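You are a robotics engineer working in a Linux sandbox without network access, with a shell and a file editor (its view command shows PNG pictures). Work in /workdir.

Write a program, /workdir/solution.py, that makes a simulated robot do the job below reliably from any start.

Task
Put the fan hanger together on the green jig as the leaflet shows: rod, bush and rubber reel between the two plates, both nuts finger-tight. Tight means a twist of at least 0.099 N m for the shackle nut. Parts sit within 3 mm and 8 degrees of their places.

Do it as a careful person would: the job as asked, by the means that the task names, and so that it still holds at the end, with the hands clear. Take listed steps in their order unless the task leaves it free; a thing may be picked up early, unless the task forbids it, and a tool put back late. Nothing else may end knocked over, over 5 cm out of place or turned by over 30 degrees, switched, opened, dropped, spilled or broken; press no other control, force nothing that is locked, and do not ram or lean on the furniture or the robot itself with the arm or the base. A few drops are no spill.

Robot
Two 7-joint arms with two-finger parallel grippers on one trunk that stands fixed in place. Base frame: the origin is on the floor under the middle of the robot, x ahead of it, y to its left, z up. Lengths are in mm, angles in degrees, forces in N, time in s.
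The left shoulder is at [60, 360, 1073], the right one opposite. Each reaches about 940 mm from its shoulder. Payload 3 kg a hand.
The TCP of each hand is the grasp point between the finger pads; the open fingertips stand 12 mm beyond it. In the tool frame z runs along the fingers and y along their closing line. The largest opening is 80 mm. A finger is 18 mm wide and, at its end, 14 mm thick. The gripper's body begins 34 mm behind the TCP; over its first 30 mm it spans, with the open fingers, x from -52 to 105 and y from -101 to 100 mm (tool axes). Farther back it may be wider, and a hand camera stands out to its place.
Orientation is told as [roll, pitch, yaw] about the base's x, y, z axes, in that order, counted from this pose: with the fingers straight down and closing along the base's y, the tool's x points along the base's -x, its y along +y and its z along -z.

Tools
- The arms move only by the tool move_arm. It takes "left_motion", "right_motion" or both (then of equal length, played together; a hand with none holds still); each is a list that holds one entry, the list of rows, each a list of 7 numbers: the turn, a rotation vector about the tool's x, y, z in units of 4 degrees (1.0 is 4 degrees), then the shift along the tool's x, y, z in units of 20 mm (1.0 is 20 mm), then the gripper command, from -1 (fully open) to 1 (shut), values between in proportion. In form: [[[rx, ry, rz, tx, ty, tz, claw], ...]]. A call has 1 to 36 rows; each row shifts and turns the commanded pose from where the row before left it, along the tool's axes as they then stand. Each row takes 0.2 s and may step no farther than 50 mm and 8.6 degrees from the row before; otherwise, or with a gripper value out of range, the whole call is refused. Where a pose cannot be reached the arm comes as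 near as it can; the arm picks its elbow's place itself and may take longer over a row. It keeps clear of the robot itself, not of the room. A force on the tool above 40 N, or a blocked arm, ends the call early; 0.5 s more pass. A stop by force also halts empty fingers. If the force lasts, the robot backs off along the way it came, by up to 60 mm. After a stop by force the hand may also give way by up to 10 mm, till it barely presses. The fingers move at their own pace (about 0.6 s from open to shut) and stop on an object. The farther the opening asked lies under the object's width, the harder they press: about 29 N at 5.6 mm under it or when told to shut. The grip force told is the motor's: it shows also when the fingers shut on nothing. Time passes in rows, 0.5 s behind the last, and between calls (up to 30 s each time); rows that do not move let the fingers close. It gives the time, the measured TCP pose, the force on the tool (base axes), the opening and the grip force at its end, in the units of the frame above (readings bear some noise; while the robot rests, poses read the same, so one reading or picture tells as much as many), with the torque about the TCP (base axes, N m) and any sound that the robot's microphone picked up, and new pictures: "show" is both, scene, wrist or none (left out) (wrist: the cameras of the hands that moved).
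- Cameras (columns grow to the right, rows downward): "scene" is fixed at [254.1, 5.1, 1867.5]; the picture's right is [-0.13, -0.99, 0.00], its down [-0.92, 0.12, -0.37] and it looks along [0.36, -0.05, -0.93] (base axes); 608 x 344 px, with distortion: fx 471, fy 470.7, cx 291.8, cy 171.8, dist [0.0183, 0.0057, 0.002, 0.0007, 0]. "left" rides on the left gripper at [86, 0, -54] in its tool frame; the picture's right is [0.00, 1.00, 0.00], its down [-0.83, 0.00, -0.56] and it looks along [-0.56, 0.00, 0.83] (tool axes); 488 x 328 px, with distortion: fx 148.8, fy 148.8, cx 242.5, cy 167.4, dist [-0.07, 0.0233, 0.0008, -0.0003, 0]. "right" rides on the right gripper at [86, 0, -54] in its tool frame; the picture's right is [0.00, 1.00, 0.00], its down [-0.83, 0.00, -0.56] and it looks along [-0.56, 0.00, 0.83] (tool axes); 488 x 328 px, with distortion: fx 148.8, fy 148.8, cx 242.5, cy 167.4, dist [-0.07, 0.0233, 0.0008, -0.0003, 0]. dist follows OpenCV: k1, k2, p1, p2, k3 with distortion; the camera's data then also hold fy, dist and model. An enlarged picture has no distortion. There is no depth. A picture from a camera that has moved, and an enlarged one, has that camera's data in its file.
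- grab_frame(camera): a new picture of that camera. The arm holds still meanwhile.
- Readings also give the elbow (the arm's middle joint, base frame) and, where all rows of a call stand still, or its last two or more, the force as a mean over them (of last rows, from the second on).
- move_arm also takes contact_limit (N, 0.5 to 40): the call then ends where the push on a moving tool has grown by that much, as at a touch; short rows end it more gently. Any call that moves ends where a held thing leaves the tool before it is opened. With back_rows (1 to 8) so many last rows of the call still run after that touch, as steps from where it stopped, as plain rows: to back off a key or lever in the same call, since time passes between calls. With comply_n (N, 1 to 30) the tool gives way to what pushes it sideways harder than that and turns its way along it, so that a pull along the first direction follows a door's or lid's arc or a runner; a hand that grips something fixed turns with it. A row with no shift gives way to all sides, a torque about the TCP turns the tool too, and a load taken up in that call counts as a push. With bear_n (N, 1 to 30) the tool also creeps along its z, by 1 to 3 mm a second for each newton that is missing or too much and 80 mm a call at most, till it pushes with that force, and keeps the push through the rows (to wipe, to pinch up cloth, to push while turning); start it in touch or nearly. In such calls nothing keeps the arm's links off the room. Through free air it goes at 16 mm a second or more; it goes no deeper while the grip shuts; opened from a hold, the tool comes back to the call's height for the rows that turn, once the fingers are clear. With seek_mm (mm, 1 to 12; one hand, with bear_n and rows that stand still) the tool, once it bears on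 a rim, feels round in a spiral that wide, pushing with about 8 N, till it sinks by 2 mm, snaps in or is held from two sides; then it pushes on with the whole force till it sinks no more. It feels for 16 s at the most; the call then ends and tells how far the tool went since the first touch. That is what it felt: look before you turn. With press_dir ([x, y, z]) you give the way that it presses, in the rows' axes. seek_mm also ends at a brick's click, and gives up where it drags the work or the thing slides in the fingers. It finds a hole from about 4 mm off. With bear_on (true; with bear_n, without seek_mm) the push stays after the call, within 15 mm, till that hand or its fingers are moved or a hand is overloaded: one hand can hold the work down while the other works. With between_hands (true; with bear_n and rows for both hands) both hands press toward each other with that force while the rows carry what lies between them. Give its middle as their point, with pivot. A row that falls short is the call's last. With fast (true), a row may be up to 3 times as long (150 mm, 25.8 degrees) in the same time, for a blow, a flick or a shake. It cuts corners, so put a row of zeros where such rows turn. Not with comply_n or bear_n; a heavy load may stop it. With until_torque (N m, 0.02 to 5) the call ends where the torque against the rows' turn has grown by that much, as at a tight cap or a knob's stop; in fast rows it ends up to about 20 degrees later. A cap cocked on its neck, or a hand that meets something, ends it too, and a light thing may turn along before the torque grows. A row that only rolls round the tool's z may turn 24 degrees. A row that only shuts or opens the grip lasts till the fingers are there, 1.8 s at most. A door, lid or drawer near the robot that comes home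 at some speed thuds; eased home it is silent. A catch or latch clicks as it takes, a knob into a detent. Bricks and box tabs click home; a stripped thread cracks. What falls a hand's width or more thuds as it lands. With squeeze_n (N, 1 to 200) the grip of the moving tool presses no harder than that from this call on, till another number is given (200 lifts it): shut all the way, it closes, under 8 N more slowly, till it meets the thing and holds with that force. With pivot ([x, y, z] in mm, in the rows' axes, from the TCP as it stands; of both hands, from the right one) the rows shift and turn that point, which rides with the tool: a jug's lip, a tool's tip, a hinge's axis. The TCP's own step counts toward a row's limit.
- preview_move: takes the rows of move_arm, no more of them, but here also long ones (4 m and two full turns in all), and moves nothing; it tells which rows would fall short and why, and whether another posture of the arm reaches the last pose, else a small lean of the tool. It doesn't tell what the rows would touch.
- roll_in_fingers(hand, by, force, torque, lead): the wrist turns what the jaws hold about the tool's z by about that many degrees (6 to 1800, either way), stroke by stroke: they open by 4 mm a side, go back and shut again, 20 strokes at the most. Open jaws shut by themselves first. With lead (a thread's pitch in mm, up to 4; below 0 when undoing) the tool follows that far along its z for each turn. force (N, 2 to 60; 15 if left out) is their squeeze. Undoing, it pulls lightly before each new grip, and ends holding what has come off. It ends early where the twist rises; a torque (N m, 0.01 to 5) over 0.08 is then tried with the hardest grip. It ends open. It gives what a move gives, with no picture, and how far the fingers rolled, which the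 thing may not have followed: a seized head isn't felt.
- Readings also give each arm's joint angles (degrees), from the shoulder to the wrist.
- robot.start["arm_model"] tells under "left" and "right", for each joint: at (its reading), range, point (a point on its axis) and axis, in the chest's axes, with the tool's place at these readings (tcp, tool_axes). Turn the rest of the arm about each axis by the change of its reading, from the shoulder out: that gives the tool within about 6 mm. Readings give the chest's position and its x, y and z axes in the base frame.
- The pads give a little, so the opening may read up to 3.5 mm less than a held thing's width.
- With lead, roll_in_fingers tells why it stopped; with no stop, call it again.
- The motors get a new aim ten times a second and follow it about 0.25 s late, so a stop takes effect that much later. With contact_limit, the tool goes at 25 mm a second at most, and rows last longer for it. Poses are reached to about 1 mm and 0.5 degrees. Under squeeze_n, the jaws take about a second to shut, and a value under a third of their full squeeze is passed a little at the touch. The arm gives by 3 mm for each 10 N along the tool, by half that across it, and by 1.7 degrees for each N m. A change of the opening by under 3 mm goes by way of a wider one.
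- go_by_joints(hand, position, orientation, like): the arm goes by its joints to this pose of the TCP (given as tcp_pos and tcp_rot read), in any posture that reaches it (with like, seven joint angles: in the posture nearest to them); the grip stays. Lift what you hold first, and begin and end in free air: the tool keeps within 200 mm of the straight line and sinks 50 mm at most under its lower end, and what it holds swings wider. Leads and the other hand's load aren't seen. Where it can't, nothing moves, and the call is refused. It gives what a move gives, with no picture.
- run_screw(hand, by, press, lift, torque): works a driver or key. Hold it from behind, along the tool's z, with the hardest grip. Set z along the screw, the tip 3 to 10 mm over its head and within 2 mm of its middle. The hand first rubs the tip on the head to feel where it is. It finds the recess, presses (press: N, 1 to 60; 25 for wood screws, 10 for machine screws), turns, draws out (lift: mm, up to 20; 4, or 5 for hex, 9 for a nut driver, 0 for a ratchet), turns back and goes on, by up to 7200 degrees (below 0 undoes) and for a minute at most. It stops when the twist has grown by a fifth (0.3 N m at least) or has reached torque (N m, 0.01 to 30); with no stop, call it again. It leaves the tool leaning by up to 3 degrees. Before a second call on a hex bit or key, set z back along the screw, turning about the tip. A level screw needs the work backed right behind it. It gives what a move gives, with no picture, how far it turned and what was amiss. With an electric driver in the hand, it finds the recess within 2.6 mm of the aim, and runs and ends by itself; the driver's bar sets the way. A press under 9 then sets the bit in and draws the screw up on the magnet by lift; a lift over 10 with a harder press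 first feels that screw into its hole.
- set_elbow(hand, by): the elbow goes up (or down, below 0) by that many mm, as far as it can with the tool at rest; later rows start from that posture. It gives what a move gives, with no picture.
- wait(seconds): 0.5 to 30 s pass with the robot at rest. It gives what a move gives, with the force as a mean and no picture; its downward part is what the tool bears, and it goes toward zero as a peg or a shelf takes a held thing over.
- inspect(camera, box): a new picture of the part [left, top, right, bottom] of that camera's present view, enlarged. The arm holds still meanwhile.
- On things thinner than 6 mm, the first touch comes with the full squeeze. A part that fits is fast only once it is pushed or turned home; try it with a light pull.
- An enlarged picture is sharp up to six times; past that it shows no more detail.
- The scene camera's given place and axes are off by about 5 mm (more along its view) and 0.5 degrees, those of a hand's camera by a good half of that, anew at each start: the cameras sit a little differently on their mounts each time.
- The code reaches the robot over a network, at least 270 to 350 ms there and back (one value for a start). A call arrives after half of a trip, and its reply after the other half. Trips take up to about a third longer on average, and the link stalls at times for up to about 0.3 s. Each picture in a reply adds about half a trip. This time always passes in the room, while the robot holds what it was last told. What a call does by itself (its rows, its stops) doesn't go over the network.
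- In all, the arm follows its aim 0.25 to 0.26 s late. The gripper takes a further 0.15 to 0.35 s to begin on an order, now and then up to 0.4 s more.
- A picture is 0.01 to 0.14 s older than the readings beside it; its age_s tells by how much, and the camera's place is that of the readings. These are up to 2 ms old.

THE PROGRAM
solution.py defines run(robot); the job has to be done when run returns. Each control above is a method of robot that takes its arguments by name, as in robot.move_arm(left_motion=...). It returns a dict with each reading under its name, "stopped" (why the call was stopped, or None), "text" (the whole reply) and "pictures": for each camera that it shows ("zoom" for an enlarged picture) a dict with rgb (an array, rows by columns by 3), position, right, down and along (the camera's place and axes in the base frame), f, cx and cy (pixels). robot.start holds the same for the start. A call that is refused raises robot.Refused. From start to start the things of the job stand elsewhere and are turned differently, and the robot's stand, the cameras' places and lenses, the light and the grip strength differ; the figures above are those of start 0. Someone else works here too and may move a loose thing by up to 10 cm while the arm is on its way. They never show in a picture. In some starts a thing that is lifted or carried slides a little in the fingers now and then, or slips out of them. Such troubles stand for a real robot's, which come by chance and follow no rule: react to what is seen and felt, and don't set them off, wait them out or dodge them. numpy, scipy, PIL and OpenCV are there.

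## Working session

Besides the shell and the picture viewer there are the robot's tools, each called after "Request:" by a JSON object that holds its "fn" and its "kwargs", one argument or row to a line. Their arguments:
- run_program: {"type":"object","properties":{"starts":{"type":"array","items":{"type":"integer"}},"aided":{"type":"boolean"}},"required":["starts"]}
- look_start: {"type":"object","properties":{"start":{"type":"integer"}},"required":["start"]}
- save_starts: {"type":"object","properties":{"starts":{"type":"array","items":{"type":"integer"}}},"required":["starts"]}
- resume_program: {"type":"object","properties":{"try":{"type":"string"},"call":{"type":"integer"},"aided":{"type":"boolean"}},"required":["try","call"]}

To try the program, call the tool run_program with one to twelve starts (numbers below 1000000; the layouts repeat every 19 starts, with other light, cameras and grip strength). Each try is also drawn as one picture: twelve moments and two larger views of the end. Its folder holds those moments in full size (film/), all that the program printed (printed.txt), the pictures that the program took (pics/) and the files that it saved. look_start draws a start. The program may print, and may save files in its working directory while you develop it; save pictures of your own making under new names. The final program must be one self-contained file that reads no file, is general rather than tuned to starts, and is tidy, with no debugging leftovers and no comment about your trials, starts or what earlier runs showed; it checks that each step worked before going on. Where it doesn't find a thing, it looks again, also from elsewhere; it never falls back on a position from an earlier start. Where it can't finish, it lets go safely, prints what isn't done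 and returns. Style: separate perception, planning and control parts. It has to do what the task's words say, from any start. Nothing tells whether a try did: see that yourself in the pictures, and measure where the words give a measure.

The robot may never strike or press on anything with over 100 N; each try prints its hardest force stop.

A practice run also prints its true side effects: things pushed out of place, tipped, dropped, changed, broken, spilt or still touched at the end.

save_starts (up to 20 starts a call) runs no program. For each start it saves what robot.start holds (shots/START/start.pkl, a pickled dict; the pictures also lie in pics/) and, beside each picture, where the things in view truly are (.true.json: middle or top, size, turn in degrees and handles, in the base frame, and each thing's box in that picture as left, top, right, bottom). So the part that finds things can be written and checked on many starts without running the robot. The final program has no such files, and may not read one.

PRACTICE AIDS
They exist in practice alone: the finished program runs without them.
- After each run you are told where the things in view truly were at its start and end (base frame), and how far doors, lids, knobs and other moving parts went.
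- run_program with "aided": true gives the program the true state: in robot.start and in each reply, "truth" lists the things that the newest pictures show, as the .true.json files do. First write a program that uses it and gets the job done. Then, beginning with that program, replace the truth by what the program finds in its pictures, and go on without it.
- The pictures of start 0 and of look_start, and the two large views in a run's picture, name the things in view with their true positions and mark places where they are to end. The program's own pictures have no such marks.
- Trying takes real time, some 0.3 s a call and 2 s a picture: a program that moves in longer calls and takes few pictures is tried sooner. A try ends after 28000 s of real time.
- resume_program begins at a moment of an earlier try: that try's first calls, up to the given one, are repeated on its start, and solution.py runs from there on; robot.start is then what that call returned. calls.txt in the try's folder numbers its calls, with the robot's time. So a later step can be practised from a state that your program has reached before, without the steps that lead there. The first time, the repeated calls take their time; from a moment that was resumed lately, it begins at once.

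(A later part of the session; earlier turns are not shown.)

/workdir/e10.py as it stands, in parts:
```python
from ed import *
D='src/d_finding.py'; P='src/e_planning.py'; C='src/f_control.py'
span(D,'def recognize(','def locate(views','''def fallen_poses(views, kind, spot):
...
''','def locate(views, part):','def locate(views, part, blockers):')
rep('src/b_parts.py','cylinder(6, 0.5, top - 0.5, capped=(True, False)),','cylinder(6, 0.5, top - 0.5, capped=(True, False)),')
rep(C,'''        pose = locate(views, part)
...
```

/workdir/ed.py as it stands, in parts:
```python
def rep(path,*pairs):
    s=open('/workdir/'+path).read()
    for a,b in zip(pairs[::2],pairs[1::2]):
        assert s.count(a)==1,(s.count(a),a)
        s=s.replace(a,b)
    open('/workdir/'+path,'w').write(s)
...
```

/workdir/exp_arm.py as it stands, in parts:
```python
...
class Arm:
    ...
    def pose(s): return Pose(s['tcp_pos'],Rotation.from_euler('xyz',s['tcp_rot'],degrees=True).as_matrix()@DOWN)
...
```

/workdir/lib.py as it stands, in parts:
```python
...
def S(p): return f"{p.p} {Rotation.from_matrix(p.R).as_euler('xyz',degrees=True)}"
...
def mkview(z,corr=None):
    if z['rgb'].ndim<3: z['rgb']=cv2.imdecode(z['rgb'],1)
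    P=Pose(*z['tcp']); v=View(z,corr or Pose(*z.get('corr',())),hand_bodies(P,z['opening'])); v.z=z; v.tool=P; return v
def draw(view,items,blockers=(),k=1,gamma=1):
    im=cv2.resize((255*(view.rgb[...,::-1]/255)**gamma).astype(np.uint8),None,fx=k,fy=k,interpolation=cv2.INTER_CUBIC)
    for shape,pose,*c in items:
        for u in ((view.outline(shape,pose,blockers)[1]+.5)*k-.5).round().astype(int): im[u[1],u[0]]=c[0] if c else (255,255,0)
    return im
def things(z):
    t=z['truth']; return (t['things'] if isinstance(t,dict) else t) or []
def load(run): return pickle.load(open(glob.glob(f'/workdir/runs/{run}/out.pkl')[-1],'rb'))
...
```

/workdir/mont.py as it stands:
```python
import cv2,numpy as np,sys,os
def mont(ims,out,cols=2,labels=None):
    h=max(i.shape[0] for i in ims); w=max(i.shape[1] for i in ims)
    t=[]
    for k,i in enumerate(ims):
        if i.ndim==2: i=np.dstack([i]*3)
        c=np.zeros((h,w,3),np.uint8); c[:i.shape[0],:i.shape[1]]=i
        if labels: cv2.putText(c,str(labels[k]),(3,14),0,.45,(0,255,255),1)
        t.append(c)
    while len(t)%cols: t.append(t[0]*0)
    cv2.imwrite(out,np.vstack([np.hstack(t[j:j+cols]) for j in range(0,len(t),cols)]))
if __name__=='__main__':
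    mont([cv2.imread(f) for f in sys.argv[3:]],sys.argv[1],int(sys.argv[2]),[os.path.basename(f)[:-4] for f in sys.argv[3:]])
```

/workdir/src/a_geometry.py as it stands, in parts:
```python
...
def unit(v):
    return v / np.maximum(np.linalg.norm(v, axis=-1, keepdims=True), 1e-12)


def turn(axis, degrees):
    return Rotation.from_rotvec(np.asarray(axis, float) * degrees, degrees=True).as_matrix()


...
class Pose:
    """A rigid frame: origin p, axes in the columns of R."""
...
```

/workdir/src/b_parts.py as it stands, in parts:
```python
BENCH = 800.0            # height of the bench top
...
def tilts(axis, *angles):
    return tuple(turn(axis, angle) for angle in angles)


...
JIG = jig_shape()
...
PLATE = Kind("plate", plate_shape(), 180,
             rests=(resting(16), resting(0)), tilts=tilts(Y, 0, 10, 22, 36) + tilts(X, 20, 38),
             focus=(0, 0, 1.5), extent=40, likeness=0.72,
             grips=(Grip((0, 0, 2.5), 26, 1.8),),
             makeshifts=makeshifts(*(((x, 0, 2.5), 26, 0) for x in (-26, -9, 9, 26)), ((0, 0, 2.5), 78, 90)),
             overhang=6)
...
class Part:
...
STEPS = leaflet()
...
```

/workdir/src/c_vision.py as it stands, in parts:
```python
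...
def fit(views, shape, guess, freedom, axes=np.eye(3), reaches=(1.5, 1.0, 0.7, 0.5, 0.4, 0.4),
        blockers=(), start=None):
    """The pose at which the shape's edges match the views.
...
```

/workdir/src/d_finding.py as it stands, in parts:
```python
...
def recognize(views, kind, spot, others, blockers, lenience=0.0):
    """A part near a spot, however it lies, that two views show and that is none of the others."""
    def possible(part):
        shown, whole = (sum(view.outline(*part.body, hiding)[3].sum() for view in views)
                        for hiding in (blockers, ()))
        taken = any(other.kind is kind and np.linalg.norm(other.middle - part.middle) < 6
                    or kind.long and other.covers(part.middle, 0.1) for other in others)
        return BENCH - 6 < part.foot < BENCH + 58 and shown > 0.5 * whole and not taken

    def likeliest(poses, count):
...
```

```bash
cd /workdir; sed -n 1,300p src/f_control.py
```

```text
# ======================================================================================
# Control: the arms, and the job step by step
# ======================================================================================

class Setback(Exception):
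    """Something went wrong that another try may mend."""


@dataclass
class Station:
    """A place from which the bench was surveyed, and what it showed."""
    side: str
    tool: Pose
    view: View


class Arm:
    def __init__(self, robot, side):
        self.robot, self.side, self.readings = robot, side, robot.start
        self.asked_opening = 80.0
        self.correction = Pose()
        self.calibrated = False
        self.kind = self.grip = None      # what it holds, and how
        self.gripped = self.held = None   # its pose in the tool's frame, at first and now

    def read(self, name):
        return np.asarray(self.readings[f"{self.side}_{name}"], float)

    @property
    def tool(self):
        axes = Rotation.from_euler("xyz", self.read("tcp_rot"), degrees=True).as_matrix()
        return Pose(self.read("tcp_pos"), axes @ DOWN)

    @property
    def load(self):
        return Part(self.kind, self.tool @ self.held)

    @property
    def twisted(self):
        """Whether the shoulder is on its way into a mirrored posture, in which it reaches less."""
        return abs(self.read("joint angles")[2]) > 80

    @property
    def points(self):
        points = hand_points(float(self.read("opening")))
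        return np.vstack([points, load_points(self.kind, self.held)]) if self.kind else points

    def play(self, steps, **limits):
        """Plays steps given in the tool's frame. Tells whether one of the limits ended them."""
        claw = 1 - self.asked_opening / 40
        rows = [np.round([*turn_vector(step.R) / 4, *step.p / 20, claw], 6).tolist() for step in steps]
        self.readings = self.robot.move_arm(**{f"{self.side}_motion": [rows]}, **limits)
        stopped = self.readings["stopped"] or ""
        slipped = "left the tool" in stopped
        if self.kind and (slipped or self.read("opening") < self.grip.width - 4.5):
            name = self.kind.name
            self.let_go()
            raise Setback(f"the {name} is not in the fingers")
        if stopped and not slipped and "asked" not in stopped:
            raise Setback(stopped)
        return "asked" in stopped

    def follow(self, poses, **limits):
        for first in range(0, len(poses), 36):
            chunk = [self.tool, *poses[first:first + 36]]
            if first:
                self.expect(poses[first - 1])
            if self.play([a.inverse() @ b for a, b in itertools.pairwise(chunk)], **limits):
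                return True
        return False

    def is_at(self, pose):
        return np.linalg.norm(self.tool.p - pose.p) < 9 and angle_between(self.tool.R[:, 1], pose.R[:, 1]) < 4

    def expect(self, pose):
        if not self.is_at(pose):
            raise Setback(f"the {self.side} arm fell short")

    def untwist(self, point):
        self.readings = self.robot.go_by_joints(hand=self.side, position=point, orientation=[0, 0, 0],
                                                like=[0, 20, 0, 75, 0, 85, 0])

    def move(self, pose, step=20.0):
        self.follow([*between(self.side, self.tool, pose, step), pose])
        self.expect(pose)

    def feel(self, pose, step, limit=4.0):
        """Moves slowly, exactly and yielding sideways. Tells whether it touched something."""
        return self.follow(between(self.side, self.tool, pose, step), contact_limit=limit, comply_n=4)

    def set_jaws(self, opening):
        self.asked_opening = opening
        self.play([Pose()])

    def let_go(self):
        self.kind = None
        self.set_jaws(self.grip.opening)

    def view(self, picture):
        return View(picture, self.correction, hand_bodies(self.tool, float(self.read("opening"))))

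    def glance(self):
        return self.view(self.robot.grab_frame(camera=self.side)["pictures"][self.side])

    def enlarge(self, frame):
        return self.view(self.robot.inspect(camera=self.side, box=frame)["pictures"]["zoom"])

    def look(self, point, extent):
        """An enlarged view of what lies within extent of a point."""
        picture = self.robot.start["pictures"][self.side]
        local = (self.tool @ CAMERA_MOUNT @ self.correction).inverse()(point)
        middle = cv2.projectPoints(local[None], np.zeros(3), np.zeros(3), *lens(picture))[0].ravel()
        size = np.array(np.shape(picture["rgb"])[1::-1])
        half = size / 2 * np.clip(2 * extent * picture["f"] / max(local[2], 30) / size[1], 1 / 6, 0.9)
        middle = np.clip(middle, half, size - half)
        return self.enlarge(np.rint([*(middle - half), *(middle + half)]).astype(int).tolist())


class Fitter:
    """Does the job, checking each move by sight or touch."""

    TRIES = 14
    FRAME = [122, 38, 363, 200]                 # the bench in a hand's picture from on high
    SEATED_TWIST, TIGHT_TWIST = 0.09, 0.18      # N m
    PROBES = ((0, 0), (1, 0), (-1, 0), (0, 1), (0, -1), (1, 1), (-1, -1), (1, -1), (-1, 1),
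              (2, 0), (-2, 0), (0, 2), (0, -2))

    def __init__(self, robot):
        self.robot = robot
        self.arms = {side: Arm(robot, side) for side in SIGN}
        self.arm = self.arms["right"]
        self.scene = Scene()
        self.planner = Planner(self.scene)
        self.bar = None           # the green thing that is taken for the jig
        self.false_bars = []
        self.surveys = 0
        self.stations = []        # those of the first survey
        self.tight = set()
        self.sought = None        # the part being fetched, as it lay

    # ---- getting about

    @property
    def hands(self):
        return {side: arm.tool for side, arm in self.arms.items()}

    def travel(self, pose):
        """Goes to a pose. A twisted arm is set right high over the bench; with a load, only if it must."""
        def drive(goal):
            arm.follow([*self.planner.route(arm.side, arm.tool, goal, arm.points), goal])

        arm = self.arm
        drive(pose)
        if arm.twisted and not (arm.kind and arm.is_at(pose)):
            aloft = [720, 200 * SIGN[arm.side], BENCH + 330]
            drive(Pose(aloft, DOWN))
            arm.untwist(aloft)
            drive(pose)
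        arm.expect(pose)

    def park(self):
        self.travel(Pose([390, 480 * SIGN[self.arm.side], 1100], DOWN))

    def use(self, side):
        if side != self.arm.side:
            self.park()
            self.arm = self.arms[side]
        return self.arm

    def rise(self):
        self.arm.move(lifted_to(self.arm.tool, CLEAR, self.arm.points), 10)

    # ---- finding things

    def find_bar(self):
        """Finds the jig by its colour, in the first pictures or from other places."""
        views = [View(picture) for picture in self.robot.start["pictures"].values()]
        for x, y in itertools.product((480, 600), (-200, 0, 200)):
            bars = [bar for view in views for bar in green_bars(view)
                    if sum(flat_distance(bar.p, other.p) < 20 for other in self.false_bars) < 2]
            if bars:
                return min(bars, key=lambda bar: sum(flat_distance(bar.p, other.p) for other in bars))
            arm = self.use("left" if y > 0 else "right")
            self.travel(Pose([x, y, 1100], DOWN))
            views = [arm.glance()]
        raise Setback("the jig is not to be seen")

    def calibrate(self, jig):
        """Measures the jig and the hand camera's place on the hand."""
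        arm = self.arm
        along = min((-26, 30, 90, 150),
                    key=lambda x: x + 8 * max(flat_distance(jig(x * X), shoulder(arm.side)) - 795, 0))
        views = []
        for roll in SIGN[arm.side] * np.array([115, 0, -115]):
            self.travel(upright_tool(arm.side, jig([along, 0, 95]), roll))
            views.append(arm.look(jig([along, 0, 8]), 70 if along < 0 else 95))
        for shift in ((0, 0, 0), *ring(7, 0, 6)):
            correction, measured = calibrate(views, jig.shifted(shift), [8, 8, 2])
            if min(match(view, JIG, measured)[0] for view in views) > 0.7:
                arm.correction, arm.calibrated, self.scene.jig[arm.side] = correction, True, measured
                return
        raise Setback("the jig does not show clearly from close by")

    def survey(self):
        """Looks over the whole bench from above, each time from other places."""
        scene, stations, points = self.scene, [], []
        self.bar = self.bar or self.find_bar()
        ahead, aside = ((-50, 0), (-85, 25), (-25, -25))[self.surveys % 3]
        self.surveys += 1
        for side in sorted(SIGN, key=lambda side: side != self.arm.side):
            arm, wide, enlarged = self.use(side), [], []
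            arm.asked_opening = 80.0
            for k in range(5):
                offset = [ahead - 50 * (k % 2), SIGN[side] * (310 - 70 * k) + aside, 260]
                tool = Pose(upright_tool(side, self.bar.p + offset, 0).p, DOWN)
                self.travel(tool)
                wide.append(arm.glance())
                enlarged.append(arm.enlarge(self.FRAME))
                stations.append(Station(side, tool, enlarged[-1]))
            if not arm.calibrated:
                jig = next(iter(scene.jig.values()), None) or find_jig(enlarged, self.bar)
                if jig is None:
                    self.false_bars.append(self.bar)
                    self.bar = None
                    raise Setback("the green thing is not the jig")
                scene.set_surface(surface_points(wide))
                self.calibrate(jig)
                for view in wide + enlarged:
                    view.correct(arm.correction)
            points.append(surface_points(wide))
        scene.loose = [part for part in scene.loose if part.askew]
        scene.set_surface(np.vstack(points))
        views = [station.view for station in stations]
        scene.add_parts(Overlay(views, self.bar.p - 40 * X, (230, 520)), side)
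        self.stations = self.stations or stations

    def look_for(self, kind, places, lenience=0.0):
        """Looks for a stray part where the bench has changed since the first survey, and at places."""
        scene, side, examined = self.scene, self.arm.side, []
        stations = sorted(self.stations, key=lambda station: 60 * (station.side != side)
                          + flat_distance(station.view.camera.p + 100 * X, places[0]))
        for station in sorted(stations, key=lambda station: station.side != stations[0].side):
            arm = self.use(station.side)
            arm.asked_opening = 80.0
            self.travel(station.tool)
            others, spots = scene.loose + scene.assembly(arm.side), []
            for spot in changed_spots(station.view, arm.enlarge(self.FRAME), kind, scene.laid_out, others) + places:
                if sum(flat_distance(spot, other) < 14 for other in examined + 2 * spots) < 2:
                    spots.append(spot)
            if not spots:
                continue
            examined += spots
            extent = 1.4 * kind.radius + 25
            views = [arm.look(spot, extent) for spot in spots]
            self.travel(next(other.tool for other in stations if other.side == arm.side
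                             and flat_distance(other.tool.p, station.tool.p) > 100))
            blockers = [(JIG, scene.jig[arm.side]), *(other.body for other in others)]
            for spot, view in zip(spots, views):
                part = recognize([view, arm.look(spot, extent)], kind, spot, others, blockers, lenience)
                if part:
                    scene.loose.insert(0, part)
                    return

    def plan(self, step):
        """The transfer of a part that has fallen on a step's place, or else of one that would do for it."""
        def wanted():
            return ([part for part in scene.loose if part.askew and part.covers(place, 11)]
                    + [part for part in scene.loose if part.kind is step.kind])

        scene = self.scene
        place = scene.jig[self.arm.side](np.add(step.place, step.kind.mouth))
        if not wanted():
            self.survey()
        if not wanted():
            self.look_for(step.kind, [place], min(0.03 * self.surveys, 0.15) * step.kind.likeness)
        for part in wanted():
            transfer = self.planner.transfer(part, step, self.hands, SIGN)
            if transfer:
                return transfer
        scene.loose = [part for part in scene.loose if part.kind is not step.kind]
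        raise Setback(f"no {step.kind.name} is to be seen within reach")

    # ---- taking a part

    def sight(self, part, views):
        """Takes one more view of a loose part and measures it anew."""
        views.append(self.arm.look(part.pose(part.kind.focus), part.kind.extent + 5))
        others = self.scene.assembly(self.arm.side) + self.scene.loose
        pose = locate(views, part, [other.body for other in others if other is not part])
        if pose is None:
            self.scene.mistaken.append(part)
            raise Setback(f"the {part.kind.name} is not where it was seen")
        part.pose = pose

    def approach(self, transfer, step):
        """Measures a part from close by. Gives the transfer as planned anew from there."""
        arm, part, views = self.use(transfer.side), transfer.part, []
        arm.asked_opening, part.pose = transfer.grip.opening, transfer.tool @ transfer.held
```

```bash
cd /workdir; sed -n 300,600p src/f_control.py; cat dbg.py; cat t39.py; cat t36.py
```

```text
        arm.asked_opening, part.pose = transfer.grip.opening, transfer.tool @ transfer.held
        try:
            self.travel(self.planner.lookout(transfer))
            self.sight(part, views)
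            for _ in range(2):
                transfer = self.planner.transfer(part, step, self.hands, [arm.side]) or transfer
                planned = transfer.tool @ transfer.held
                arm.asked_opening, part.pose = transfer.grip.opening, planned
                self.travel(lifted_to(transfer.tool.shifted(30 * Z), CLEAR, arm.points))
                if arm.feel(transfer.tool.shifted(16 * Z), 5, 5.0):
                    raise Setback(f"the hand met something over the {part.kind.name}")
                self.sight(part, views)
                if angle_between(part.pose.R[:, 2], planned.R[:, 2]) < 2:
                    break
        finally:
            self.planner.shunned.append((arm.side, transfer.tool))
        return transfer

    def take(self, transfer):
        """Feels the open fingers down beside a part, grips it and lifts it."""
        arm, part, grip = self.arm, transfer.part, transfer.grip
        tool = part.pose @ transfer.held.inverse()
        spare = max(part.pose(grip.hold)[2] - 1.5 - tool(FINGERTIPS)[:, 2].min(), 1.0)
        for aside in (0, 0.45, -0.45):
            target = tool @ Pose(aside * grip.play * Y)
            arm.feel(target.shifted((arm.tool.p[2] + 1.5 - target.p[2]) * Z), 2.5, 10.0)
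            if not arm.feel(target, 2.5, 5.0) or arm.tool.p[2] < tool.p[2] + min(spare, 2.5):
                break
        if arm.tool.p[2] > tool.p[2] + spare:
            raise Setback(f"the fingers met something beside the {part.kind.name}")
        self.scene.loose.remove(part)
        arm.kind, arm.grip, arm.held = part.kind, grip, transfer.held
        arm.set_jaws(0.0)
        held = arm.tool.inverse() @ part.pose
        arm.gripped = arm.held = held.shifted(-held(grip.hold)[1] * Y)
        self.planner.shunned.pop()
        self.rise()

    def check_hold(self, blockers=()):
        """Measures how the part sits in the fingers, and tells whether it shows there."""
        arm = self.arm
        view = arm.look(arm.load.pose(arm.kind.focus), arm.kind.extent)
        held = locate_held(view, arm.kind, arm.tool, arm.gripped, blockers)
        arm.held = held or arm.held
        return held is not None

    # ---- putting it down

    def easiest(self, targets):
        arm = self.arm
        cost, target = self.planner.best_target(arm.side, arm.kind, arm.grip, arm.held, targets,
                                                self.planner.terrain(arm.side))
        if cost == np.inf:
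            raise Setback(f"the {arm.kind.name} cannot be put there as it is held")
        return target

    def hover(self, targets):
        """Carries the part over the easiest of the targets, and gives that."""
        arm, target = self.arm, self.easiest(targets)
        self.travel(lifted_to(target @ arm.held.inverse(), CLEAR + 3, arm.points))
        return target

    def set_down(self, targets):
        """Lowers the part in the hand till it touches, and lets go."""
        arm, target = self.arm, self.hover(targets)
        self.check_hold()
        tool = target @ arm.held.inverse()
        if not arm.feel(tool.shifted(10 * Z), 4):
            arm.feel(tool.shifted(-12 * Z), 1.2, 3.0)
        part = Part(arm.kind, target, askew=True, parked=True)
        if part.tilt < arm.kind.settles + 1 and part.foot < BENCH + 0.5:
            righted = turn(unit(np.cross(target.R[:, 2], Z)), part.tilt) @ target.R
            part.pose = lifted_to(Pose(target.p * [1, 1, 0], righted), BENCH, arm.kind.shape.corners)
            part.askew = False
        self.scene.loose.insert(0, part)
        self.sought = None
        arm.let_go()
        self.rise()

    def put_aside(self):
        """Empties the hand: where its part stood before, or else on a free spot."""
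        arm, part = self.arm, self.sought
        self.rise()
        spot = self.planner.free_spot(arm.load, arm.tool.p)
        lying = not (part.upright or part.kind.long)
        targets = resting_poses(arm.kind, arm.held, spot, not lying, lying)
        self.set_down(targets if part.askew else [part.pose, *targets])

    def sight_seat(self, step, seat):
        """The seat as it follows from a look at the jig and at the parts that guide this one."""
        arm, scene = self.arm, self.scene
        in_jig = scene.jig[arm.side].inverse() @ seat
        view = arm.look(scene.jig[arm.side]([in_jig(arm.kind.mouth)[0], 0, step.entry / 2 + 6]), 38)
        scene.refit_jig(arm.side, view, [arm.load.body])
        for guide in step.guides:
            pose = scene.see_fitted(arm.side, view, guide, scene.fitted[guide],
                                    [0.4, 0.4, 0, 0, 0, 0], [arm.load.body]) or scene.fitted[guide]
            in_jig = in_jig.shifted((pose.p - guide.place) * [1, 1, 0] / len(step.guides))
        return scene.jig[arm.side] @ in_jig

    def insert(self, step, seats):
        """Feels the part in the hand onto its guide and down to its seat, and lets go."""
        arm, kind = self.arm, step.kind
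        seat = self.hover(seats)
        if not self.check_hold():
            raise Setback(f"the {kind.name} does not sit in the fingers as it should")
        seat = self.sight_seat(step, seat)
        depth = BENCH + step.entry - seat(kind.mouth)[2]
        stride = 1.4 if step.guides else 0.55

        def height():
            return (arm.load.pose(kind.mouth) - seat(kind.mouth))[2]

        def bring(target, level, pace, limit=4.0):
            return arm.feel(target.shifted(level * Z) @ arm.held.inverse(), pace, limit)

        bring(seat, depth + 5, 4)
        for probe in self.PROBES:
            target = seat.shifted(turn(Z, tool_yaw(arm.tool)) @ [*probe, 0] * stride)
            bring(target, depth + 2, 1.5, 10.0)
            touched = bring(target, -5, 1.5)
            shown = self.check_hold(self.scene.bodies(arm.side))
            fingertips = arm.tool(FINGERTIPS)[:, 2].min() - seat(kind.mouth)[2]
            if touched and min(height(), fingertips) < 2.0:
                arm.let_go()
                self.rise()
                return seat
            arm.feel(arm.tool.shifted((depth + (2 if shown else 18) - height()) * Z), 4, 20.0)
            if not shown:
                self.check_hold()
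        raise Setback(f"the {step.name} does not go into its place")

    def sits(self, step, pose):
        """Tells by sight whether a step's part sits at a pose in the jig's frame."""
        arm, kind = self.arm, step.kind
        view = arm.look((self.scene.jig[arm.side] @ pose)(kind.focus), kind.extent + 3)
        spin = {ROUND: 0, 60: 10}.get(kind.period, 1)
        seen = self.scene.see_fitted(arm.side, view, step, pose, [0.5, 0.5, 1.5, 0.5, 0.5, spin])
        if seen is None or np.linalg.norm(seen(kind.mouth) - pose(kind.mouth)) > 2.5:
            return False
        self.scene.fitted[step] = seen
        return True

    def confirm(self, step, pose):
        """Makes sure that a step's part sits in its place, if need be from other sides."""
        arm, rolls = self.arm, [0, 70, -70]
        while not self.sits(step, pose):
            if not rolls:
                raise Setback(f"the {step.name} is not seen in its place")
            point = (self.scene.jig[arm.side] @ pose)(step.kind.focus)
            self.travel(upright_tool(arm.side, point + 70 * Z, rolls.pop(0)))

    def fit_part(self):
        """Fits the part of the first step that is not done, if need be by way of a free spot."""
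        step = self.scene.next_step
        for _ in range(8):
            transfer = self.plan(step)
            self.sought = transfer.part
            transfer = self.approach(transfer, step)
            seat = self.planner.seat_of(self.arm.side, transfer.part, step)
            if seat:
                self.scene.loose.remove(transfer.part)
                self.rise()
            else:
                self.take(transfer)
                if not transfer.direct:
                    self.set_down(transfer.targets)
                    continue
                seat = self.insert(step, transfer.targets)
            self.confirm(step, self.scene.jig[self.arm.side].inverse() @ seat)
            self.sought = None
            return
        raise Setback(f"there is no way to bring the {step.kind.name} to its place")

    def recover(self):
        """After a setback: empties the hand, and looks for what has gone astray or been knocked."""
        arm, scene = self.arm, self.scene
        if arm.kind:
            self.put_aside()
        elif arm.asked_opening == 0:
            arm.set_jaws(NUT_GRIP.opening)
        self.rise()
        if self.sought:
            lost, self.sought = self.sought, None
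            scene.loose = [part for part in scene.loose if part is not lost]
            self.look_for(lost.kind, [np.array([*arm.tool.p[:2], BENCH + 25]), lost.middle,
                                      scene.jig[arm.side](scene.next_step.place)])
            if all(step.kind is BOLT for step in scene.fitted):
                self.review(list(scene.fitted))

    def review(self, steps):
        """Makes sure that the parts of some finished steps are still in their places."""
        for step in steps:
            pose = self.scene.fitted.pop(step)
            self.sought = Part(step.kind, self.scene.jig[self.arm.side] @ pose)
            self.confirm(step, pose)
            self.sought = None

    # ---- the nuts

    def screw(self, grip, foot, degrees, sink, pace, twist):
        """Turns the tool clockwise about a nut, sinking. Tells whether the twist rose to the limit."""
        count = int(abs(degrees) / pace) + 1
        along = Pose(foot - sink / count * Z, turn(Z, -degrees / count)) @ Pose(-foot)
        return any(self.arm.play([grip.inverse() @ along @ grip] * min(count - done, 36), until_torque=twist)
                   for done in range(0, count, 36))

    def tighten(self, step):
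        """Runs a nut down stroke by stroke till it sits on the plate and bears the full twist."""
        choice = self.planner.strokes(step, self.arm.side)
        if not choice:
            self.survey()
            raise Setback(f"no hand has room to turn the {step.name}")
        side, lean, highest, lowest = choice
        arm, scene = self.use(side), self.scene
        pace, seated = 7.5 if lean else 22.0, step in self.tight

        def next_grip():
            nut = scene.jig[side] @ scene.fitted[step]
            yaw = highest - (highest - heading(nut.R[:, 0])) % 60
            return tool_on_nut(nut.p, yaw, lean), nut.p, yaw

        def watch_nut():
            if not any(self.sits(step, scene.fitted[step].spun(a)) for a in (0, 20, -20)):
                raise Setback(f"the {step.name} is not seen on its bolt")

        arm.asked_opening = NUT_GRIP.opening
        self.travel(lifted_to(next_grip()[0], CLEAR))
        scene.refit_jig(side, arm.look(scene.jig[side]([step.place[0], 0, 20]), 45))
        for _ in range(60):
            watch_nut()
            grip, foot, yaw = next_grip()
            if arm.feel(grip, 4, 8.0) and arm.tool.p[2] > grip.p[2] + 3:
                raise Setback(f"the fingers met something beside the {step.name}")
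            arm.set_jaws(0.0)
            if abs(arm.read("opening") - NUT_GRIP.width) > 2.5:
                raise Setback(f"the fingers missed the {step.name}")
            room = min(yaw - lowest, 90) if seated else yaw - lowest
            limits = (2.5, self.TIGHT_TWIST) if seated else (pace, self.SEATED_TWIST)
            stopped = self.screw(grip, foot, room, room / 360 * THREAD_LEAD, *limits)
            turned = (yaw - tool_yaw(arm.tool) + 20) % 360 - 20
            arm.set_jaws(NUT_GRIP.opening)
            sunk = turned / 360 * THREAD_LEAD
            scene.fitted[step] = scene.fitted[step].spun(-turned).shifted(-sunk * Z)
            if seated and stopped:
                break
            seated = stopped
            arm.play([Pose(6 * Z @ arm.tool.R)])
            if self.screw(grip, foot, yaw - turned - next_grip()[2], 0, pace, self.SEATED_TWIST):
                raise Setback(f"the open fingers met something by the {step.name}")
        else:
            raise Setback(f"the {step.name} does not get tight")
        watch_nut()
        self.rise()
        if scene.fitted[step].p[2] > NUT_SEAT + 1.5:
            raise Setback(f"the {step.name} binds before it reaches the plate")
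        self.tight.add(step)

    # ---- the whole job

    def persist(self, action, *arguments):
        for attempt in itertools.count(1):
            try:
                if attempt > 1:
                    self.recover()
                return action(*arguments)
            except (Setback, self.robot.Refused) as setback:
                if attempt == self.TRIES:
                    raise
                print(f"Trying again: {setback}")

    def assemble(self):
        """Follows the leaflet; at the end the first nut is tried again, as the plate may settle."""
        self.persist(self.use, "left")
        self.persist(self.survey)
        for step in STEPS:
            while step not in self.scene.fitted:
                self.persist(self.fit_part)
            if step.kind is NUT:
                self.persist(self.tighten, step)
        self.persist(self.tighten, STEPS[-2])
        self.review(STEPS[-4:])

    def withdraw(self):
        """Leaves the work with empty hands."""
        if not self.arm.kind:
            self.sought = None
        self.recover()
        self.park()


def run(robot):
    fitter = Fitter(robot)
    for stage in (fitter.assemble, lambda: fitter.persist(fitter.withdraw)):
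        try:
            stage()
        except (Setback, robot.Refused) as setback:
            print(f"Giving up: {setback}")
    undone = [f"{step.name} not fitted" for step in STEPS if step not in fitter.scene.fitted]
    undone += [f"{step.name} not tight" for step in STEPS if step.kind is NUT and step not in fitter.tight]
    print("Not done: " + ", ".join(undone) if undone else "The hanger is together and both nuts are tight.")


# ---------------- development wrapper (not part of the final program)
import pickle,time,traceback,functools
np.set_printoptions(precision=2,suppress=True,linewidth=200)
def S(p): return f"{p.p}{Rotation.from_matrix(p.R).as_euler('xyz',degrees=True).round(1)}".replace('  ',' ')
def ST(p): return f"{p.p.round(1)} yaw {tool_yaw(p):.0f} lean {np.degrees(np.arcsin(p.R[2,0])):.0f}"
class DBG: log=None; pics=[]; calls=0; t=0; truth=None; depth=0; fitter=None; notes=[]; t0=time.time()
def L(*a):
    a=[" ".join(" ".join(map(str,a)).split(" ")).replace("[ ","[")]; a=[__import__("re").sub(r"(?<=\S) +"," ",a[0])]
    if DBG.log is None: DBG.log=open('log.txt','w')
    print(f'[{DBG.calls} {DBG.t:.0f}s p{len(DBG.pics)-1}]',*a,file=DBG.log,flush=True)
def TR(name,near=None):
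    t=DBG.truth; t=(t['things'] if isinstance(t,dict) else t) or []
    t=[x for x in t if x['name'].endswith(name)]
    if near is not None and t: t=[min(t,key=lambda x:np.linalg.norm(x['centre']-near))]; return f"truth-est {(t[0]['centre']-near).round(1)} yaw {t[0]['yaw']} tilt {t[0]['tilt']}"
    return [(x['centre'],x['yaw'],x['tilt']) for x in t] or ''
class Spy:
    def __init__(s,r): s._r=r; s.start=r.start; s.Refused=r.Refused
    def __getattr__(s,n):
        f=getattr(s._r,n)
        def g(**k):
            try: o=f(**k)
            except Exception as e: L('REFUSED',n,e); raise
            DBG.calls+=1; DBG.t=o.get('time_s',DBG.t)
            if n in('inspect','grab_frame'):
                a=DBG.fitter.arms[k['camera']]; z=dict(list(o['pictures'].values())[0]); DBG.truth=o.get('truth')
                z['rgb']=cv2.imencode('.jpg',np.asarray(z['rgb'],np.uint8),[cv2.IMWRITE_JPEG_QUALITY,98,cv2.IMWRITE_JPEG_SAMPLING_FACTOR,cv2.IMWRITE_JPEG_SAMPLING_FACTOR_444])[1]
                DBG.pics.append(dict(z,tag=n,hand=a.side,tcp=(a.tool.p,a.tool.R),opening=float(a.read('opening')),corr=(a.correction.p,a.correction.R),truth=DBG.truth,marks=[],state={s:(j.p,j.R) for s,j in DBG.fitter.scene.jig.items()},fitted={s.name:(j.p,j.R) for s,j in DBG.fitter.scene.fitted.items()}))
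            if n=='move_arm':
                h='left' if 'left_motion' in k else 'right'
                if (o['stopped'] and 'as much as was asked' not in o['stopped']) or 'until_torque' in k: L('    mv',len(k[h+'_motion'][0]),o[h+'_tcp_pos'],o[h+'_tcp_rot'],'F',o[h+'_force'],o[h+'_ft_torque'],'o',o[h+'_opening'],(o['stopped'] or '').split('; the comm')[0].replace('the force on the tool changed by as much as was asked','TOUCH'))
                ex=[l for l in o['text'].split('\n') if l and not l.startswith(('left','right','chest','time_s','stopped','hardest','stops so'))]
                if ex: L('    TEXT',ex); DBG.notes.append(f'{DBG.calls}:{ex[0][:60]}')
            return o
        return g
def mark(kind,*poses):
    for p in poses:
        if p is not None: DBG.pics[-1]['marks'].append((kind.name,p.p,p.R))
def hook(owner,name,before=None,after=None):
    f=owner[name] if isinstance(owner,dict) else getattr(owner,name)
    @functools.wraps(f)
    def g(*a,**k):
        if before: before(*a,**k)
        t=time.process_time(); r=f(*a,**k); DBG.dt=time.process_time()-t
        if after: after(r,*a,**k)
        return r
    owner.__setitem__(name,g) if isinstance(owner,dict) else setattr(owner,name,g)
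G=globals()
def _loc(r,views,part,*a):
    mark(part.kind,part.pose,r)
    L('  locate',part.kind.name,*( (S(r),'moved',r.p-part.pose.p,match(views[-1],part.kind.shape,r),TR(part.kind.name,Part(part.kind,r).middle)) if r else ('NONE',S(part.pose),TR(part.kind.name))))
hook(G,'locate',after=_loc)
def _held(r,view,kind,tool,held,*a):
    mark(kind,tool@held,r and tool@r)
    if not r: return L('  held NONE',TR(kind.name,Part(kind,tool@held).middle))
    A=turn(Z,tool_yaw(tool)).T@tool.R
    L('  held',kind.name,'d',A@(r(kind.mouth)-held(kind.mouth)),A@turn_vector(r.R@held.R.T),match(view,kind.shape,tool@r),TR(kind.name,Part(kind,tool@r).middle))
hook(G,'locate_held',after=_held)
hook(G,'calibrate',after=lambda r,views,*a:L('calibrate',S(r[0]),S(r[1]),[match(v,JIG,r[1])[0].round(2).item() for v in views]))
hook(Scene,'add_parts',after=lambda r,s,*a:L(f'parts {DBG.dt:.0f}s',*[f'\n      {p.kind.name} {S(p.pose)}' for p in s.loose]))
def _sf(r,s,side,view,step,pose,fr,blockers=()):
    J=s.jig[side]; mark(step.kind,J@pose,r and J@r)
    L('  fitted',step.name,*((S(r),'d',r.p-pose.p,match(view,step.kind.shape,J@r,blockers=[*blockers,*s.bodies(side,step)]),TR(step.kind.name,Part(step.kind,J@r).middle)) if r else ('NONE',TR(step.kind.name))))
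hook(Scene,'see_fitted',after=_sf)
hook(Scene,'refit_jig',after=lambda r,s,side,*a:L('  jig',S(s.jig[side])))
hook(Planner,'transfer',after=lambda r,s,part,*a:L(f' plan {DBG.dt:.1f}s',part.kind.name,*((r.side,'direct' if r.direct else f'relay {r.targets[0].p}',f'cost {r.cost:.0f}',ST(r.tool),'' if r.grip in part.kind.grips else (r.grip.hold,r.grip.swing,r.grip.slide)) if r else ('NONE',))))
hook(Planner,'strokes',after=lambda r,*a:L(' strokes',r))
hook(Fitter,'hover',after=lambda r,s,*a:L(' hover',ST(s.arm.tool),'o',s.arm.read('opening')))
hook(Arm,'feel',after=lambda r,s,t,*a:L('    feel',ST(s.tool),'err',(s.tool.p-t.p).round(1),'F',s.read('force'),'TOUCH' if r else ''))
def _g0(s,o): DBG.p=s.tool.p
hook(Arm,'set_jaws',before=_g0,after=lambda r,s,o:L('    grip',o,s.read('opening'),s.read('finger_force'),'jump',s.tool.p-DBG.p,'F',s.read('force')))
hook(Arm,'expect',before=lambda s,p:np.linalg.norm(s.tool.p-p.p)+angle_between(s.tool.R[:,1],p.R[:,1])>4 and L('  SHORT',s.side,ST(s.tool),'want',ST(p),spare_reach(s.side,p),wrist_roll(s.side,p),s.read('joint angles')))
Fitter.TRIES=9
hook(Arm,'let_go',before=lambda s:L('  let go, mouth',s.load.pose(s.kind.mouth)))
hook(Fitter,'fit_part',before=lambda s:L('STEP',s.scene.next_step.name))
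hook(Fitter,'tighten',before=lambda s,step,*a:L('TIGHTEN',step.name))
hook(Fitter,'survey',before=lambda s:L('SURVEY'))
hook(Fitter,'look_for',before=lambda s,k,p,*a:L('LOOK FOR',k.name,*[x.round() for x in p]))
hook(G,'changed_spots',after=lambda r,*a:L('  changes',*[x[:2].round() for x in r]))
def _rec(r,views,kind,spot,*a):
    mark(kind,r and r.pose); DBG.pics[-1]['rec']=(views[0].idx,kind.name,spot)
    L(f'  recognize {DBG.dt:.0f}s',kind.name,spot.round(),*((S(r.pose),f'tilt {r.tilt:.0f}',[match(v,*r.body,blockers=a[1])[0].round(2).item() for v in views],TR(kind.name,r.middle)) if r else ('NONE',TR(kind.name))))
hook(G,'recognize',after=_rec)
hook(Arm,'view',after=lambda r,*a:setattr(r,'idx',len(DBG.pics)-1))
hook(Fitter,'__init__',after=lambda r,s,*a:setattr(DBG,'fitter',s))
Setback.__init__=lambda s,m:(Exception.__init__(s,m),L('SETBACK',m))[0]
_run=run
def run(robot):
    try: _run(Spy(robot))
    except Exception: L(traceback.format_exc()); print('CRASH',traceback.format_exc()[-400:])
    L('END',time.time()-DBG.t0,time.process_time())
    if DBG.notes: print(DBG.notes[:6])
    pickle.dump(DBG.pics,open('out.pkl','wb'))
from lib import *
import cProfile,pstats
o=load('023_start139')
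for i in (93,95,104,106,119,156):
    z=o[i]; J=Pose(*z['state'][z['hand']]); A=[Part(next(s for s in STEPS if s.name==m).kind,J@Pose(*p)) for m,p in z['fitted'].items()]
    B=[(JIG,J)]+[a.body for a in A]; vs=[mkview(o[z['rec'][0]]),mkview(z)]
    T=Pose([714,165,816],turn(Z,80)@turn(X,45))@Pose(-PLATE.middle); T=fit(vs,PLATE.shape,T,[3]*6)
    t=time.time(); pr=cProfile.Profile(); pr.enable(); r=recognize(vs,PLATE,z['rec'][2],A,B,.5); pr.disable()
    print(i,'true',[(match(v,PLATE.shape,T,blockers=B)[0].round(2).item(),round(evidence(v,PLATE.shape,T,B))) for v in vs],'found',r.middle,round(r.tilt),[(match(v,*r.body,blockers=B)[0].round(2).item(),round(evidence(v,*r.body,B))) for v in vs],round(time.time()-t))
pstats.Stats(pr).sort_stats('tottime').print_stats(6)
from lib import *
# scores of best hypotheses over recorded recognitions (recs.pkl); args: kind, filter (all|miss), part k of n
kind=KN[sys.argv[1]]; object.__setattr__(kind,'likeness',0.3); T=[];F=[];M=[]
R=[r for r in pickle.load(open('recs.pkl','rb')) if r['kind']==kind.name and (sys.argv[2]=='all' or (bool(r['near'])==(sys.argv[2]=='miss') and not r['ok']))][int(sys.argv[3])::int(sys.argv[4])]
t=time.time()
for c in R:
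    z=c['z']; J=Pose(*z['state'][z['hand']]); A=[Part(next(s for s in STEPS if s.name==m).kind,J@Pose(*p)) for m,p in z['fitted'].items()]
    B=[(JIG,J)]+[a.body for a in A]; vs=[mkview(c['z0']),mkview(z)]
    r=recognize(vs,kind,z['rec'][2],A,B)
    s=max(np.mean([match(v,*e.body,blockers=B) for v in vs]) for e in r.ends_up()) if r else 0
    ok=r and any(np.linalg.norm(x-r.middle)<5 for x in c['all'])
    (T if ok else F).append(f"{s:.2f}{'' if not r or r.tilt<15 else '/%d'%r.tilt}"+('' if ok or s<.68 else f"@{c['run']}={c['i']}"))
    if not ok and c['near']: M.append((c['run'],c['i'],round(float(s),2)))
print(kind.name,'true',*sorted(T),'false',*sorted(F)[::-1][:8],'missed',M,(time.time()-t)/len(R))
```

```bash
cd /workdir; cp -r src old/src_023; cat lib.py; cat ed.py; python3 - <<'E'
from ed import *
rep('src/b_parts.py','tilts(X, 20, 38)','tilts(X, 18, 33, 48)')
rep('src/d_finding.py','''        return BENCH - 6 < part.foot < BENCH + 58 and shown > 0.5 * whole and not taken
''','''        edge_on = kind is PLATE and all(abs(unit(view.camera.p - part.middle) @ part.pose.R[:, 2]) < 0.3
                                        for view in views)
        return BENCH - 6 < part.foot < BENCH + 58 and shown > 0.5 * whole and not taken and not edge_on
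''')
E
python3 t39.py 2>&1 | head -20
```

```text
import pickle,glob,time,os,sys
for f in sorted(glob.glob('/workdir/src/*.py')): exec(compile(open(f).read(),f,'exec'))
from mont import mont
np.set_printoptions(precision=2,suppress=True,linewidth=170)
def S(p): return f"{p.p} {Rotation.from_matrix(p.R).as_euler('xyz',degrees=True)}"
def ST(p): return f"yaw {tool_yaw(p):.0f} lean {np.degrees(np.arcsin(p.R[2,0])):.0f}"
JJ=pickle.load(open('/workdir/jigs.pkl','rb')); KN={k.name:k for k in KINDS}
def mkview(z,corr=None):
    if z['rgb'].ndim<3: z['rgb']=cv2.imdecode(z['rgb'],1)
    P=Pose(*z['tcp']); v=View(z,corr or Pose(*z.get('corr',())),hand_bodies(P,z['opening'])); v.z=z; v.tool=P; return v
def draw(view,items,blockers=(),k=1,gamma=1):
    im=cv2.resize((255*(view.rgb[...,::-1]/255)**gamma).astype(np.uint8),None,fx=k,fy=k,interpolation=cv2.INTER_CUBIC)
    for shape,pose,*c in items:
        for u in ((view.outline(shape,pose,blockers)[1]+.5)*k-.5).round().astype(int): im[u[1],u[0]]=c[0] if c else (255,255,0)
    return im
def things(z):
    t=z['truth']; return (t['things'] if isinstance(t,dict) else t) or []
def load(run): return pickle.load(open(glob.glob(f'/workdir/runs/{run}/out.pkl')[-1],'rb'))
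def survey_views(o):
    """wide and enlarged views of the first survey, with final corrections"""
    corr={z['hand']:Pose(*z['corr']) for z in o}; jig={h:Pose(*j) for h,j in o[26]['state'].items()}
    for h,k in (('left',10),('right',23)):
        if not corr[h].p.any(): corr[h]=calibrate([mkview(z) for z in o[k:k+3]],jig[h],[8,8,2])[0]
    wide={h:[mkview(z,corr[h]) for z in o[k:k+10:2]] for h,k in (('left',0),('right',13))}
    close=[mkview(z,corr[h]) for h,k in (('left',1),('right',14)) for z in o[k:k+10:2]]
    return wide,close,jig
def real_scene(run):
    o=load(run); wide,close,jig=survey_views(o); f=f'/workdir/runs/{run}/surf.npy'
    if not os.path.exists(f): np.save(f,np.vstack([surface_points(w) for w in wide.values()]))
    sc=Scene(); sc.jig=jig; sc.set_surface(np.load(f)); ov=Overlay(close,jig['left'](58*X)-40*X,(230,520))
    sc.add_parts(ov,'right'); return sc,ov
def rep(path,*pairs):
    s=open('/workdir/'+path).read()
    for a,b in zip(pairs[::2],pairs[1::2]):
        assert s.count(a)==1,(s.count(a),a)
        s=s.replace(a,b)
    open('/workdir/'+path,'w').write(s)
def span(path,a,b,new):
    s=open('/workdir/'+path).read(); assert s.count(a)==1,(s.count(a),a); i=s.index(a); j=s.index(b,i) if b else len(s)
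    open('/workdir/'+path,'w').write(s[:i]+new+s[j:])
93 true [(0.7900000214576721, 136), (0.7799999713897705, 133)] found [715.01 165.34 819.12] 37 [(0.6899999976158142, 111), (0.6899999976158142, 113)] 13
95 true [(0.7900000214576721, 135), (0.7699999809265137, 130)] found [714.66 165.35 819.77] 37 [(0.699999988079071, 113), (0.699999988079071, 116)] 10
104 true [(0.7699999809265137, 131), (0.7799999713897705, 133)] found [713.14 164.17 822.14] 38 [(0.6899999976158142, 112), (0.6899999976158142, 112)] 10
106 true [(0.7599999904632568, 129), (0.7599999904632568, 126)] found [715.67 165.47 817.87] 37 [(0.6899999976158142, 110), (0.699999988079071, 112)] 10
119 true [(0.7799999713897705, 118), (0.7900000214576721, 107)] found [714.76 162.69 817.89] 39 [(0.7099999785423279, 103), (0.7300000190734863, 98)] 10
156 true [(0.7900000214576721, 113), (0.7799999713897705, 100)] found [712.9  158.4  820.98] 37 [(0.699999988079071, 97), (0.699999988079071, 86)] 10
         1250402 function calls (1240003 primitive calls) in 10.020 seconds

   Ordered by: internal time
   List reduced from 224 to 6 due to restriction <6>

   ncalls  tottime  percall  cumtime  percall filename:lineno(function)
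     3498    2.948    0.001    2.948    0.001 {remap}
     1122    1.412    0.001    6.076    0.005 /workdir/src/c_vision.py:164(match)
    81320    1.375    0.000    1.375    0.000 {method 'reduce' of 'numpy.ufunc' objects}
    22212    1.251    0.000    2.266    0.000 /workdir/src/a_geometry.py:116(hides)
      792    0.392    0.000    0.954    0.001 /workdir/src/c_vision.py:107(nearest_edges)
     2228    0.278    0.000    3.972    0.002 /workdir/src/c_vision.py:93(outline)
```

```bash
cd /workdir; cat > t40.py <<'E'
from lib import *
o=load('023_start139'); ims=[]
for i in (93,119):
    z=o[i]; J=Pose(*z['state'][z['hand']]); A=[Part(next(s for s in STEPS if s.name==m).kind,J@Pose(*p)) for m,p in z['fitted'].items()]
    B=[(JIG,J)]+[a.body for a in A]; vs=[mkview(o[z['rec'][0]]),mkview(z)]
    T=Pose([714,165,816],turn(Z,80)@turn(X,45))@Pose(-PLATE.middle); T=fit(vs,PLATE.shape,T,[3]*6)
    r=recognize(vs,PLATE,z['rec'][2],A,B,.5)
    print(S(T),S(r.pose),[t for t in things(z) if 'plate' in t['name']],[v.camera.p for v in vs])
    for v in vs: ims+= [draw(v,[(PLATE.shape,T)],B),draw(v,[(PLATE.shape,r.pose)],B)]
cv2.imwrite('v/a.png',np.vstack([np.hstack(ims[:2]),np.hstack(ims[2:4])]))
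E
python3 t40.py
```

```text
[712.53 165.52 817.08] [45.52  1.59 79.75] [714.1  165.45 817.93] [37.27  2.29 79.68] [{'name': 'shackle plate', 'centre': [714.0, 165.0, 816.0], 'size': [78.0, 26.0, 3.0], 'yaw': -100.0, 'tilt': 45, 'foot_top_z': [806.0, 827.0]}, {'name': 'shackle plate', 'centre': [690.0, 24.0, 814.0], 'size': [78.0, 26.0, 3.0], 'yaw': -91.0, 'tilt': 0, 'foot_top_z': [813.0, 816.0]}] [array([ 553.65,  109.45, 1111.3 ]), array([ 552.05,  248.58, 1113.49])]
[713.13 164.84 815.65] [45.31  0.2  80.38] [713.83 162.86 816.73] [39.17 -1.81 81.41] [{'name': 'shackle plate', 'centre': [714.0, 165.0, 816.0], 'size': [78.0, 26.0, 3.0], 'yaw': -100.0, 'tilt': 45, 'foot_top_z': [806.0, 827.0]}, {'name': 'shackle plate', 'centre': [690.0, 24.0, 814.0], 'size': [78.0, 26.0, 3.0], 'yaw': -91.0, 'tilt': 0, 'foot_top_z': [813.0, 816.0]}] [array([ 551.9 ,  -88.05, 1112.9 ]), array([ 552.38, -229.45, 1113.89])]
```

View /workdir/v/a.png

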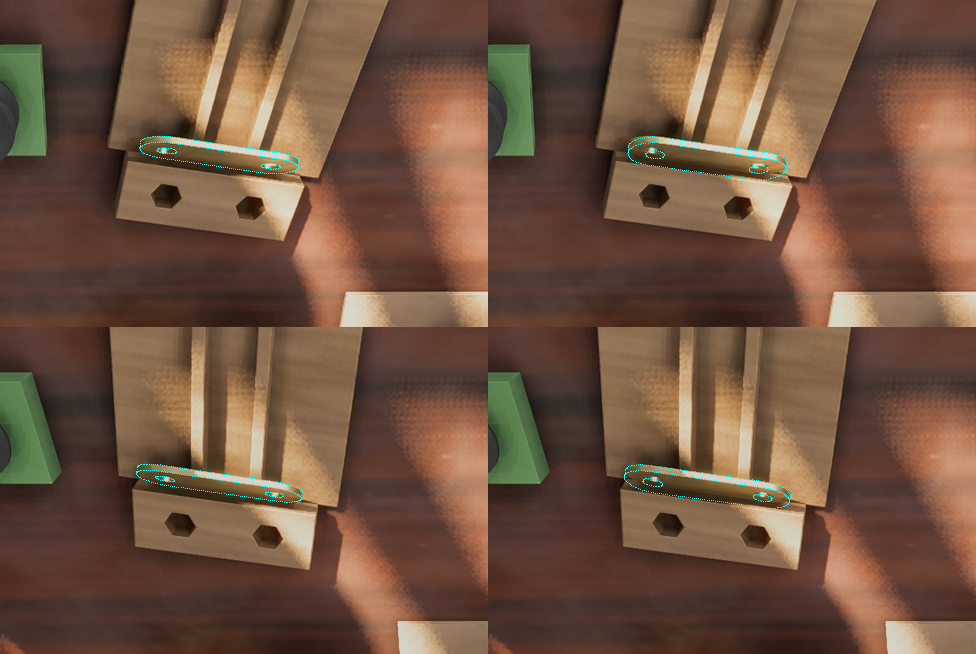

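```bash
cd /workdir; sed -i 's/part.pose.R\[:, 2\]) < 0.3$/part.pose.R[:, 2]) < 0.17/' src/d_finding.py; grep -n "edge_on" -A1 src/d_finding.py; python3 t39.py 2>&1 | head -6; (timeout 500 python3 t36.py plate none 0 3 > p1.txt &  timeout 500 python3 t36.py plate miss 0 1 > p2.txt; wait); cat p1.txt p2.txt
```

```text
208:        edge_on = kind is PLATE and all(abs(unit(view.camera.p - part.middle) @ part.pose.R[:, 2]) < 0.17
209-                                        for view in views)
210:        return BENCH - 6 < part.foot < BENCH + 58 and shown > 0.5 * whole and not taken and not edge_on
211-
93 true [(0.7900000214576721, 136), (0.7799999713897705, 133)] found [713.54 165.76 818.35] 46 [(0.7599999904632568, 129), (0.7799999713897705, 133)] 13
95 true [(0.7900000214576721, 135), (0.7699999809265137, 130)] found [713.51 165.98 818.35] 46 [(0.75, 126), (0.7799999713897705, 132)] 11
104 true [(0.7699999809265137, 131), (0.7799999713897705, 133)] found [713.14 164.17 822.14] 38 [(0.6899999976158142, 112), (0.6899999976158142, 112)] 11
106 true [(0.7599999904632568, 129), (0.7599999904632568, 126)] found [715.67 165.47 817.87] 37 [(0.6899999976158142, 110), (0.699999988079071, 112)] 10
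119 true [(0.7799999713897705, 118), (0.7900000214576721, 107)] found [714.23 164.78 816.64] 45 [(0.7799999713897705, 118), (0.7900000214576721, 107)] 11
156 true [(0.7900000214576721, 113), (0.7799999713897705, 100)] found [713.69 164.15 817.13] 46 [(0.7900000214576721, 113), (0.7799999713897705, 100)] 11
plate true false 0.61/52 0.59/45 0.58/23 0.57/42 0.53/52 0.52/16 0.52 0.51 missed [] 21.55356401205063
plate true 0.74 0.75 0.75 0.76 0.76 0.76 0.80/36 0.81/36 0.81/36 0.82/36 0.82/36 0.82/36 0.83/36 0.83/36 0.84/36 false missed [] 18.717644023895264
```

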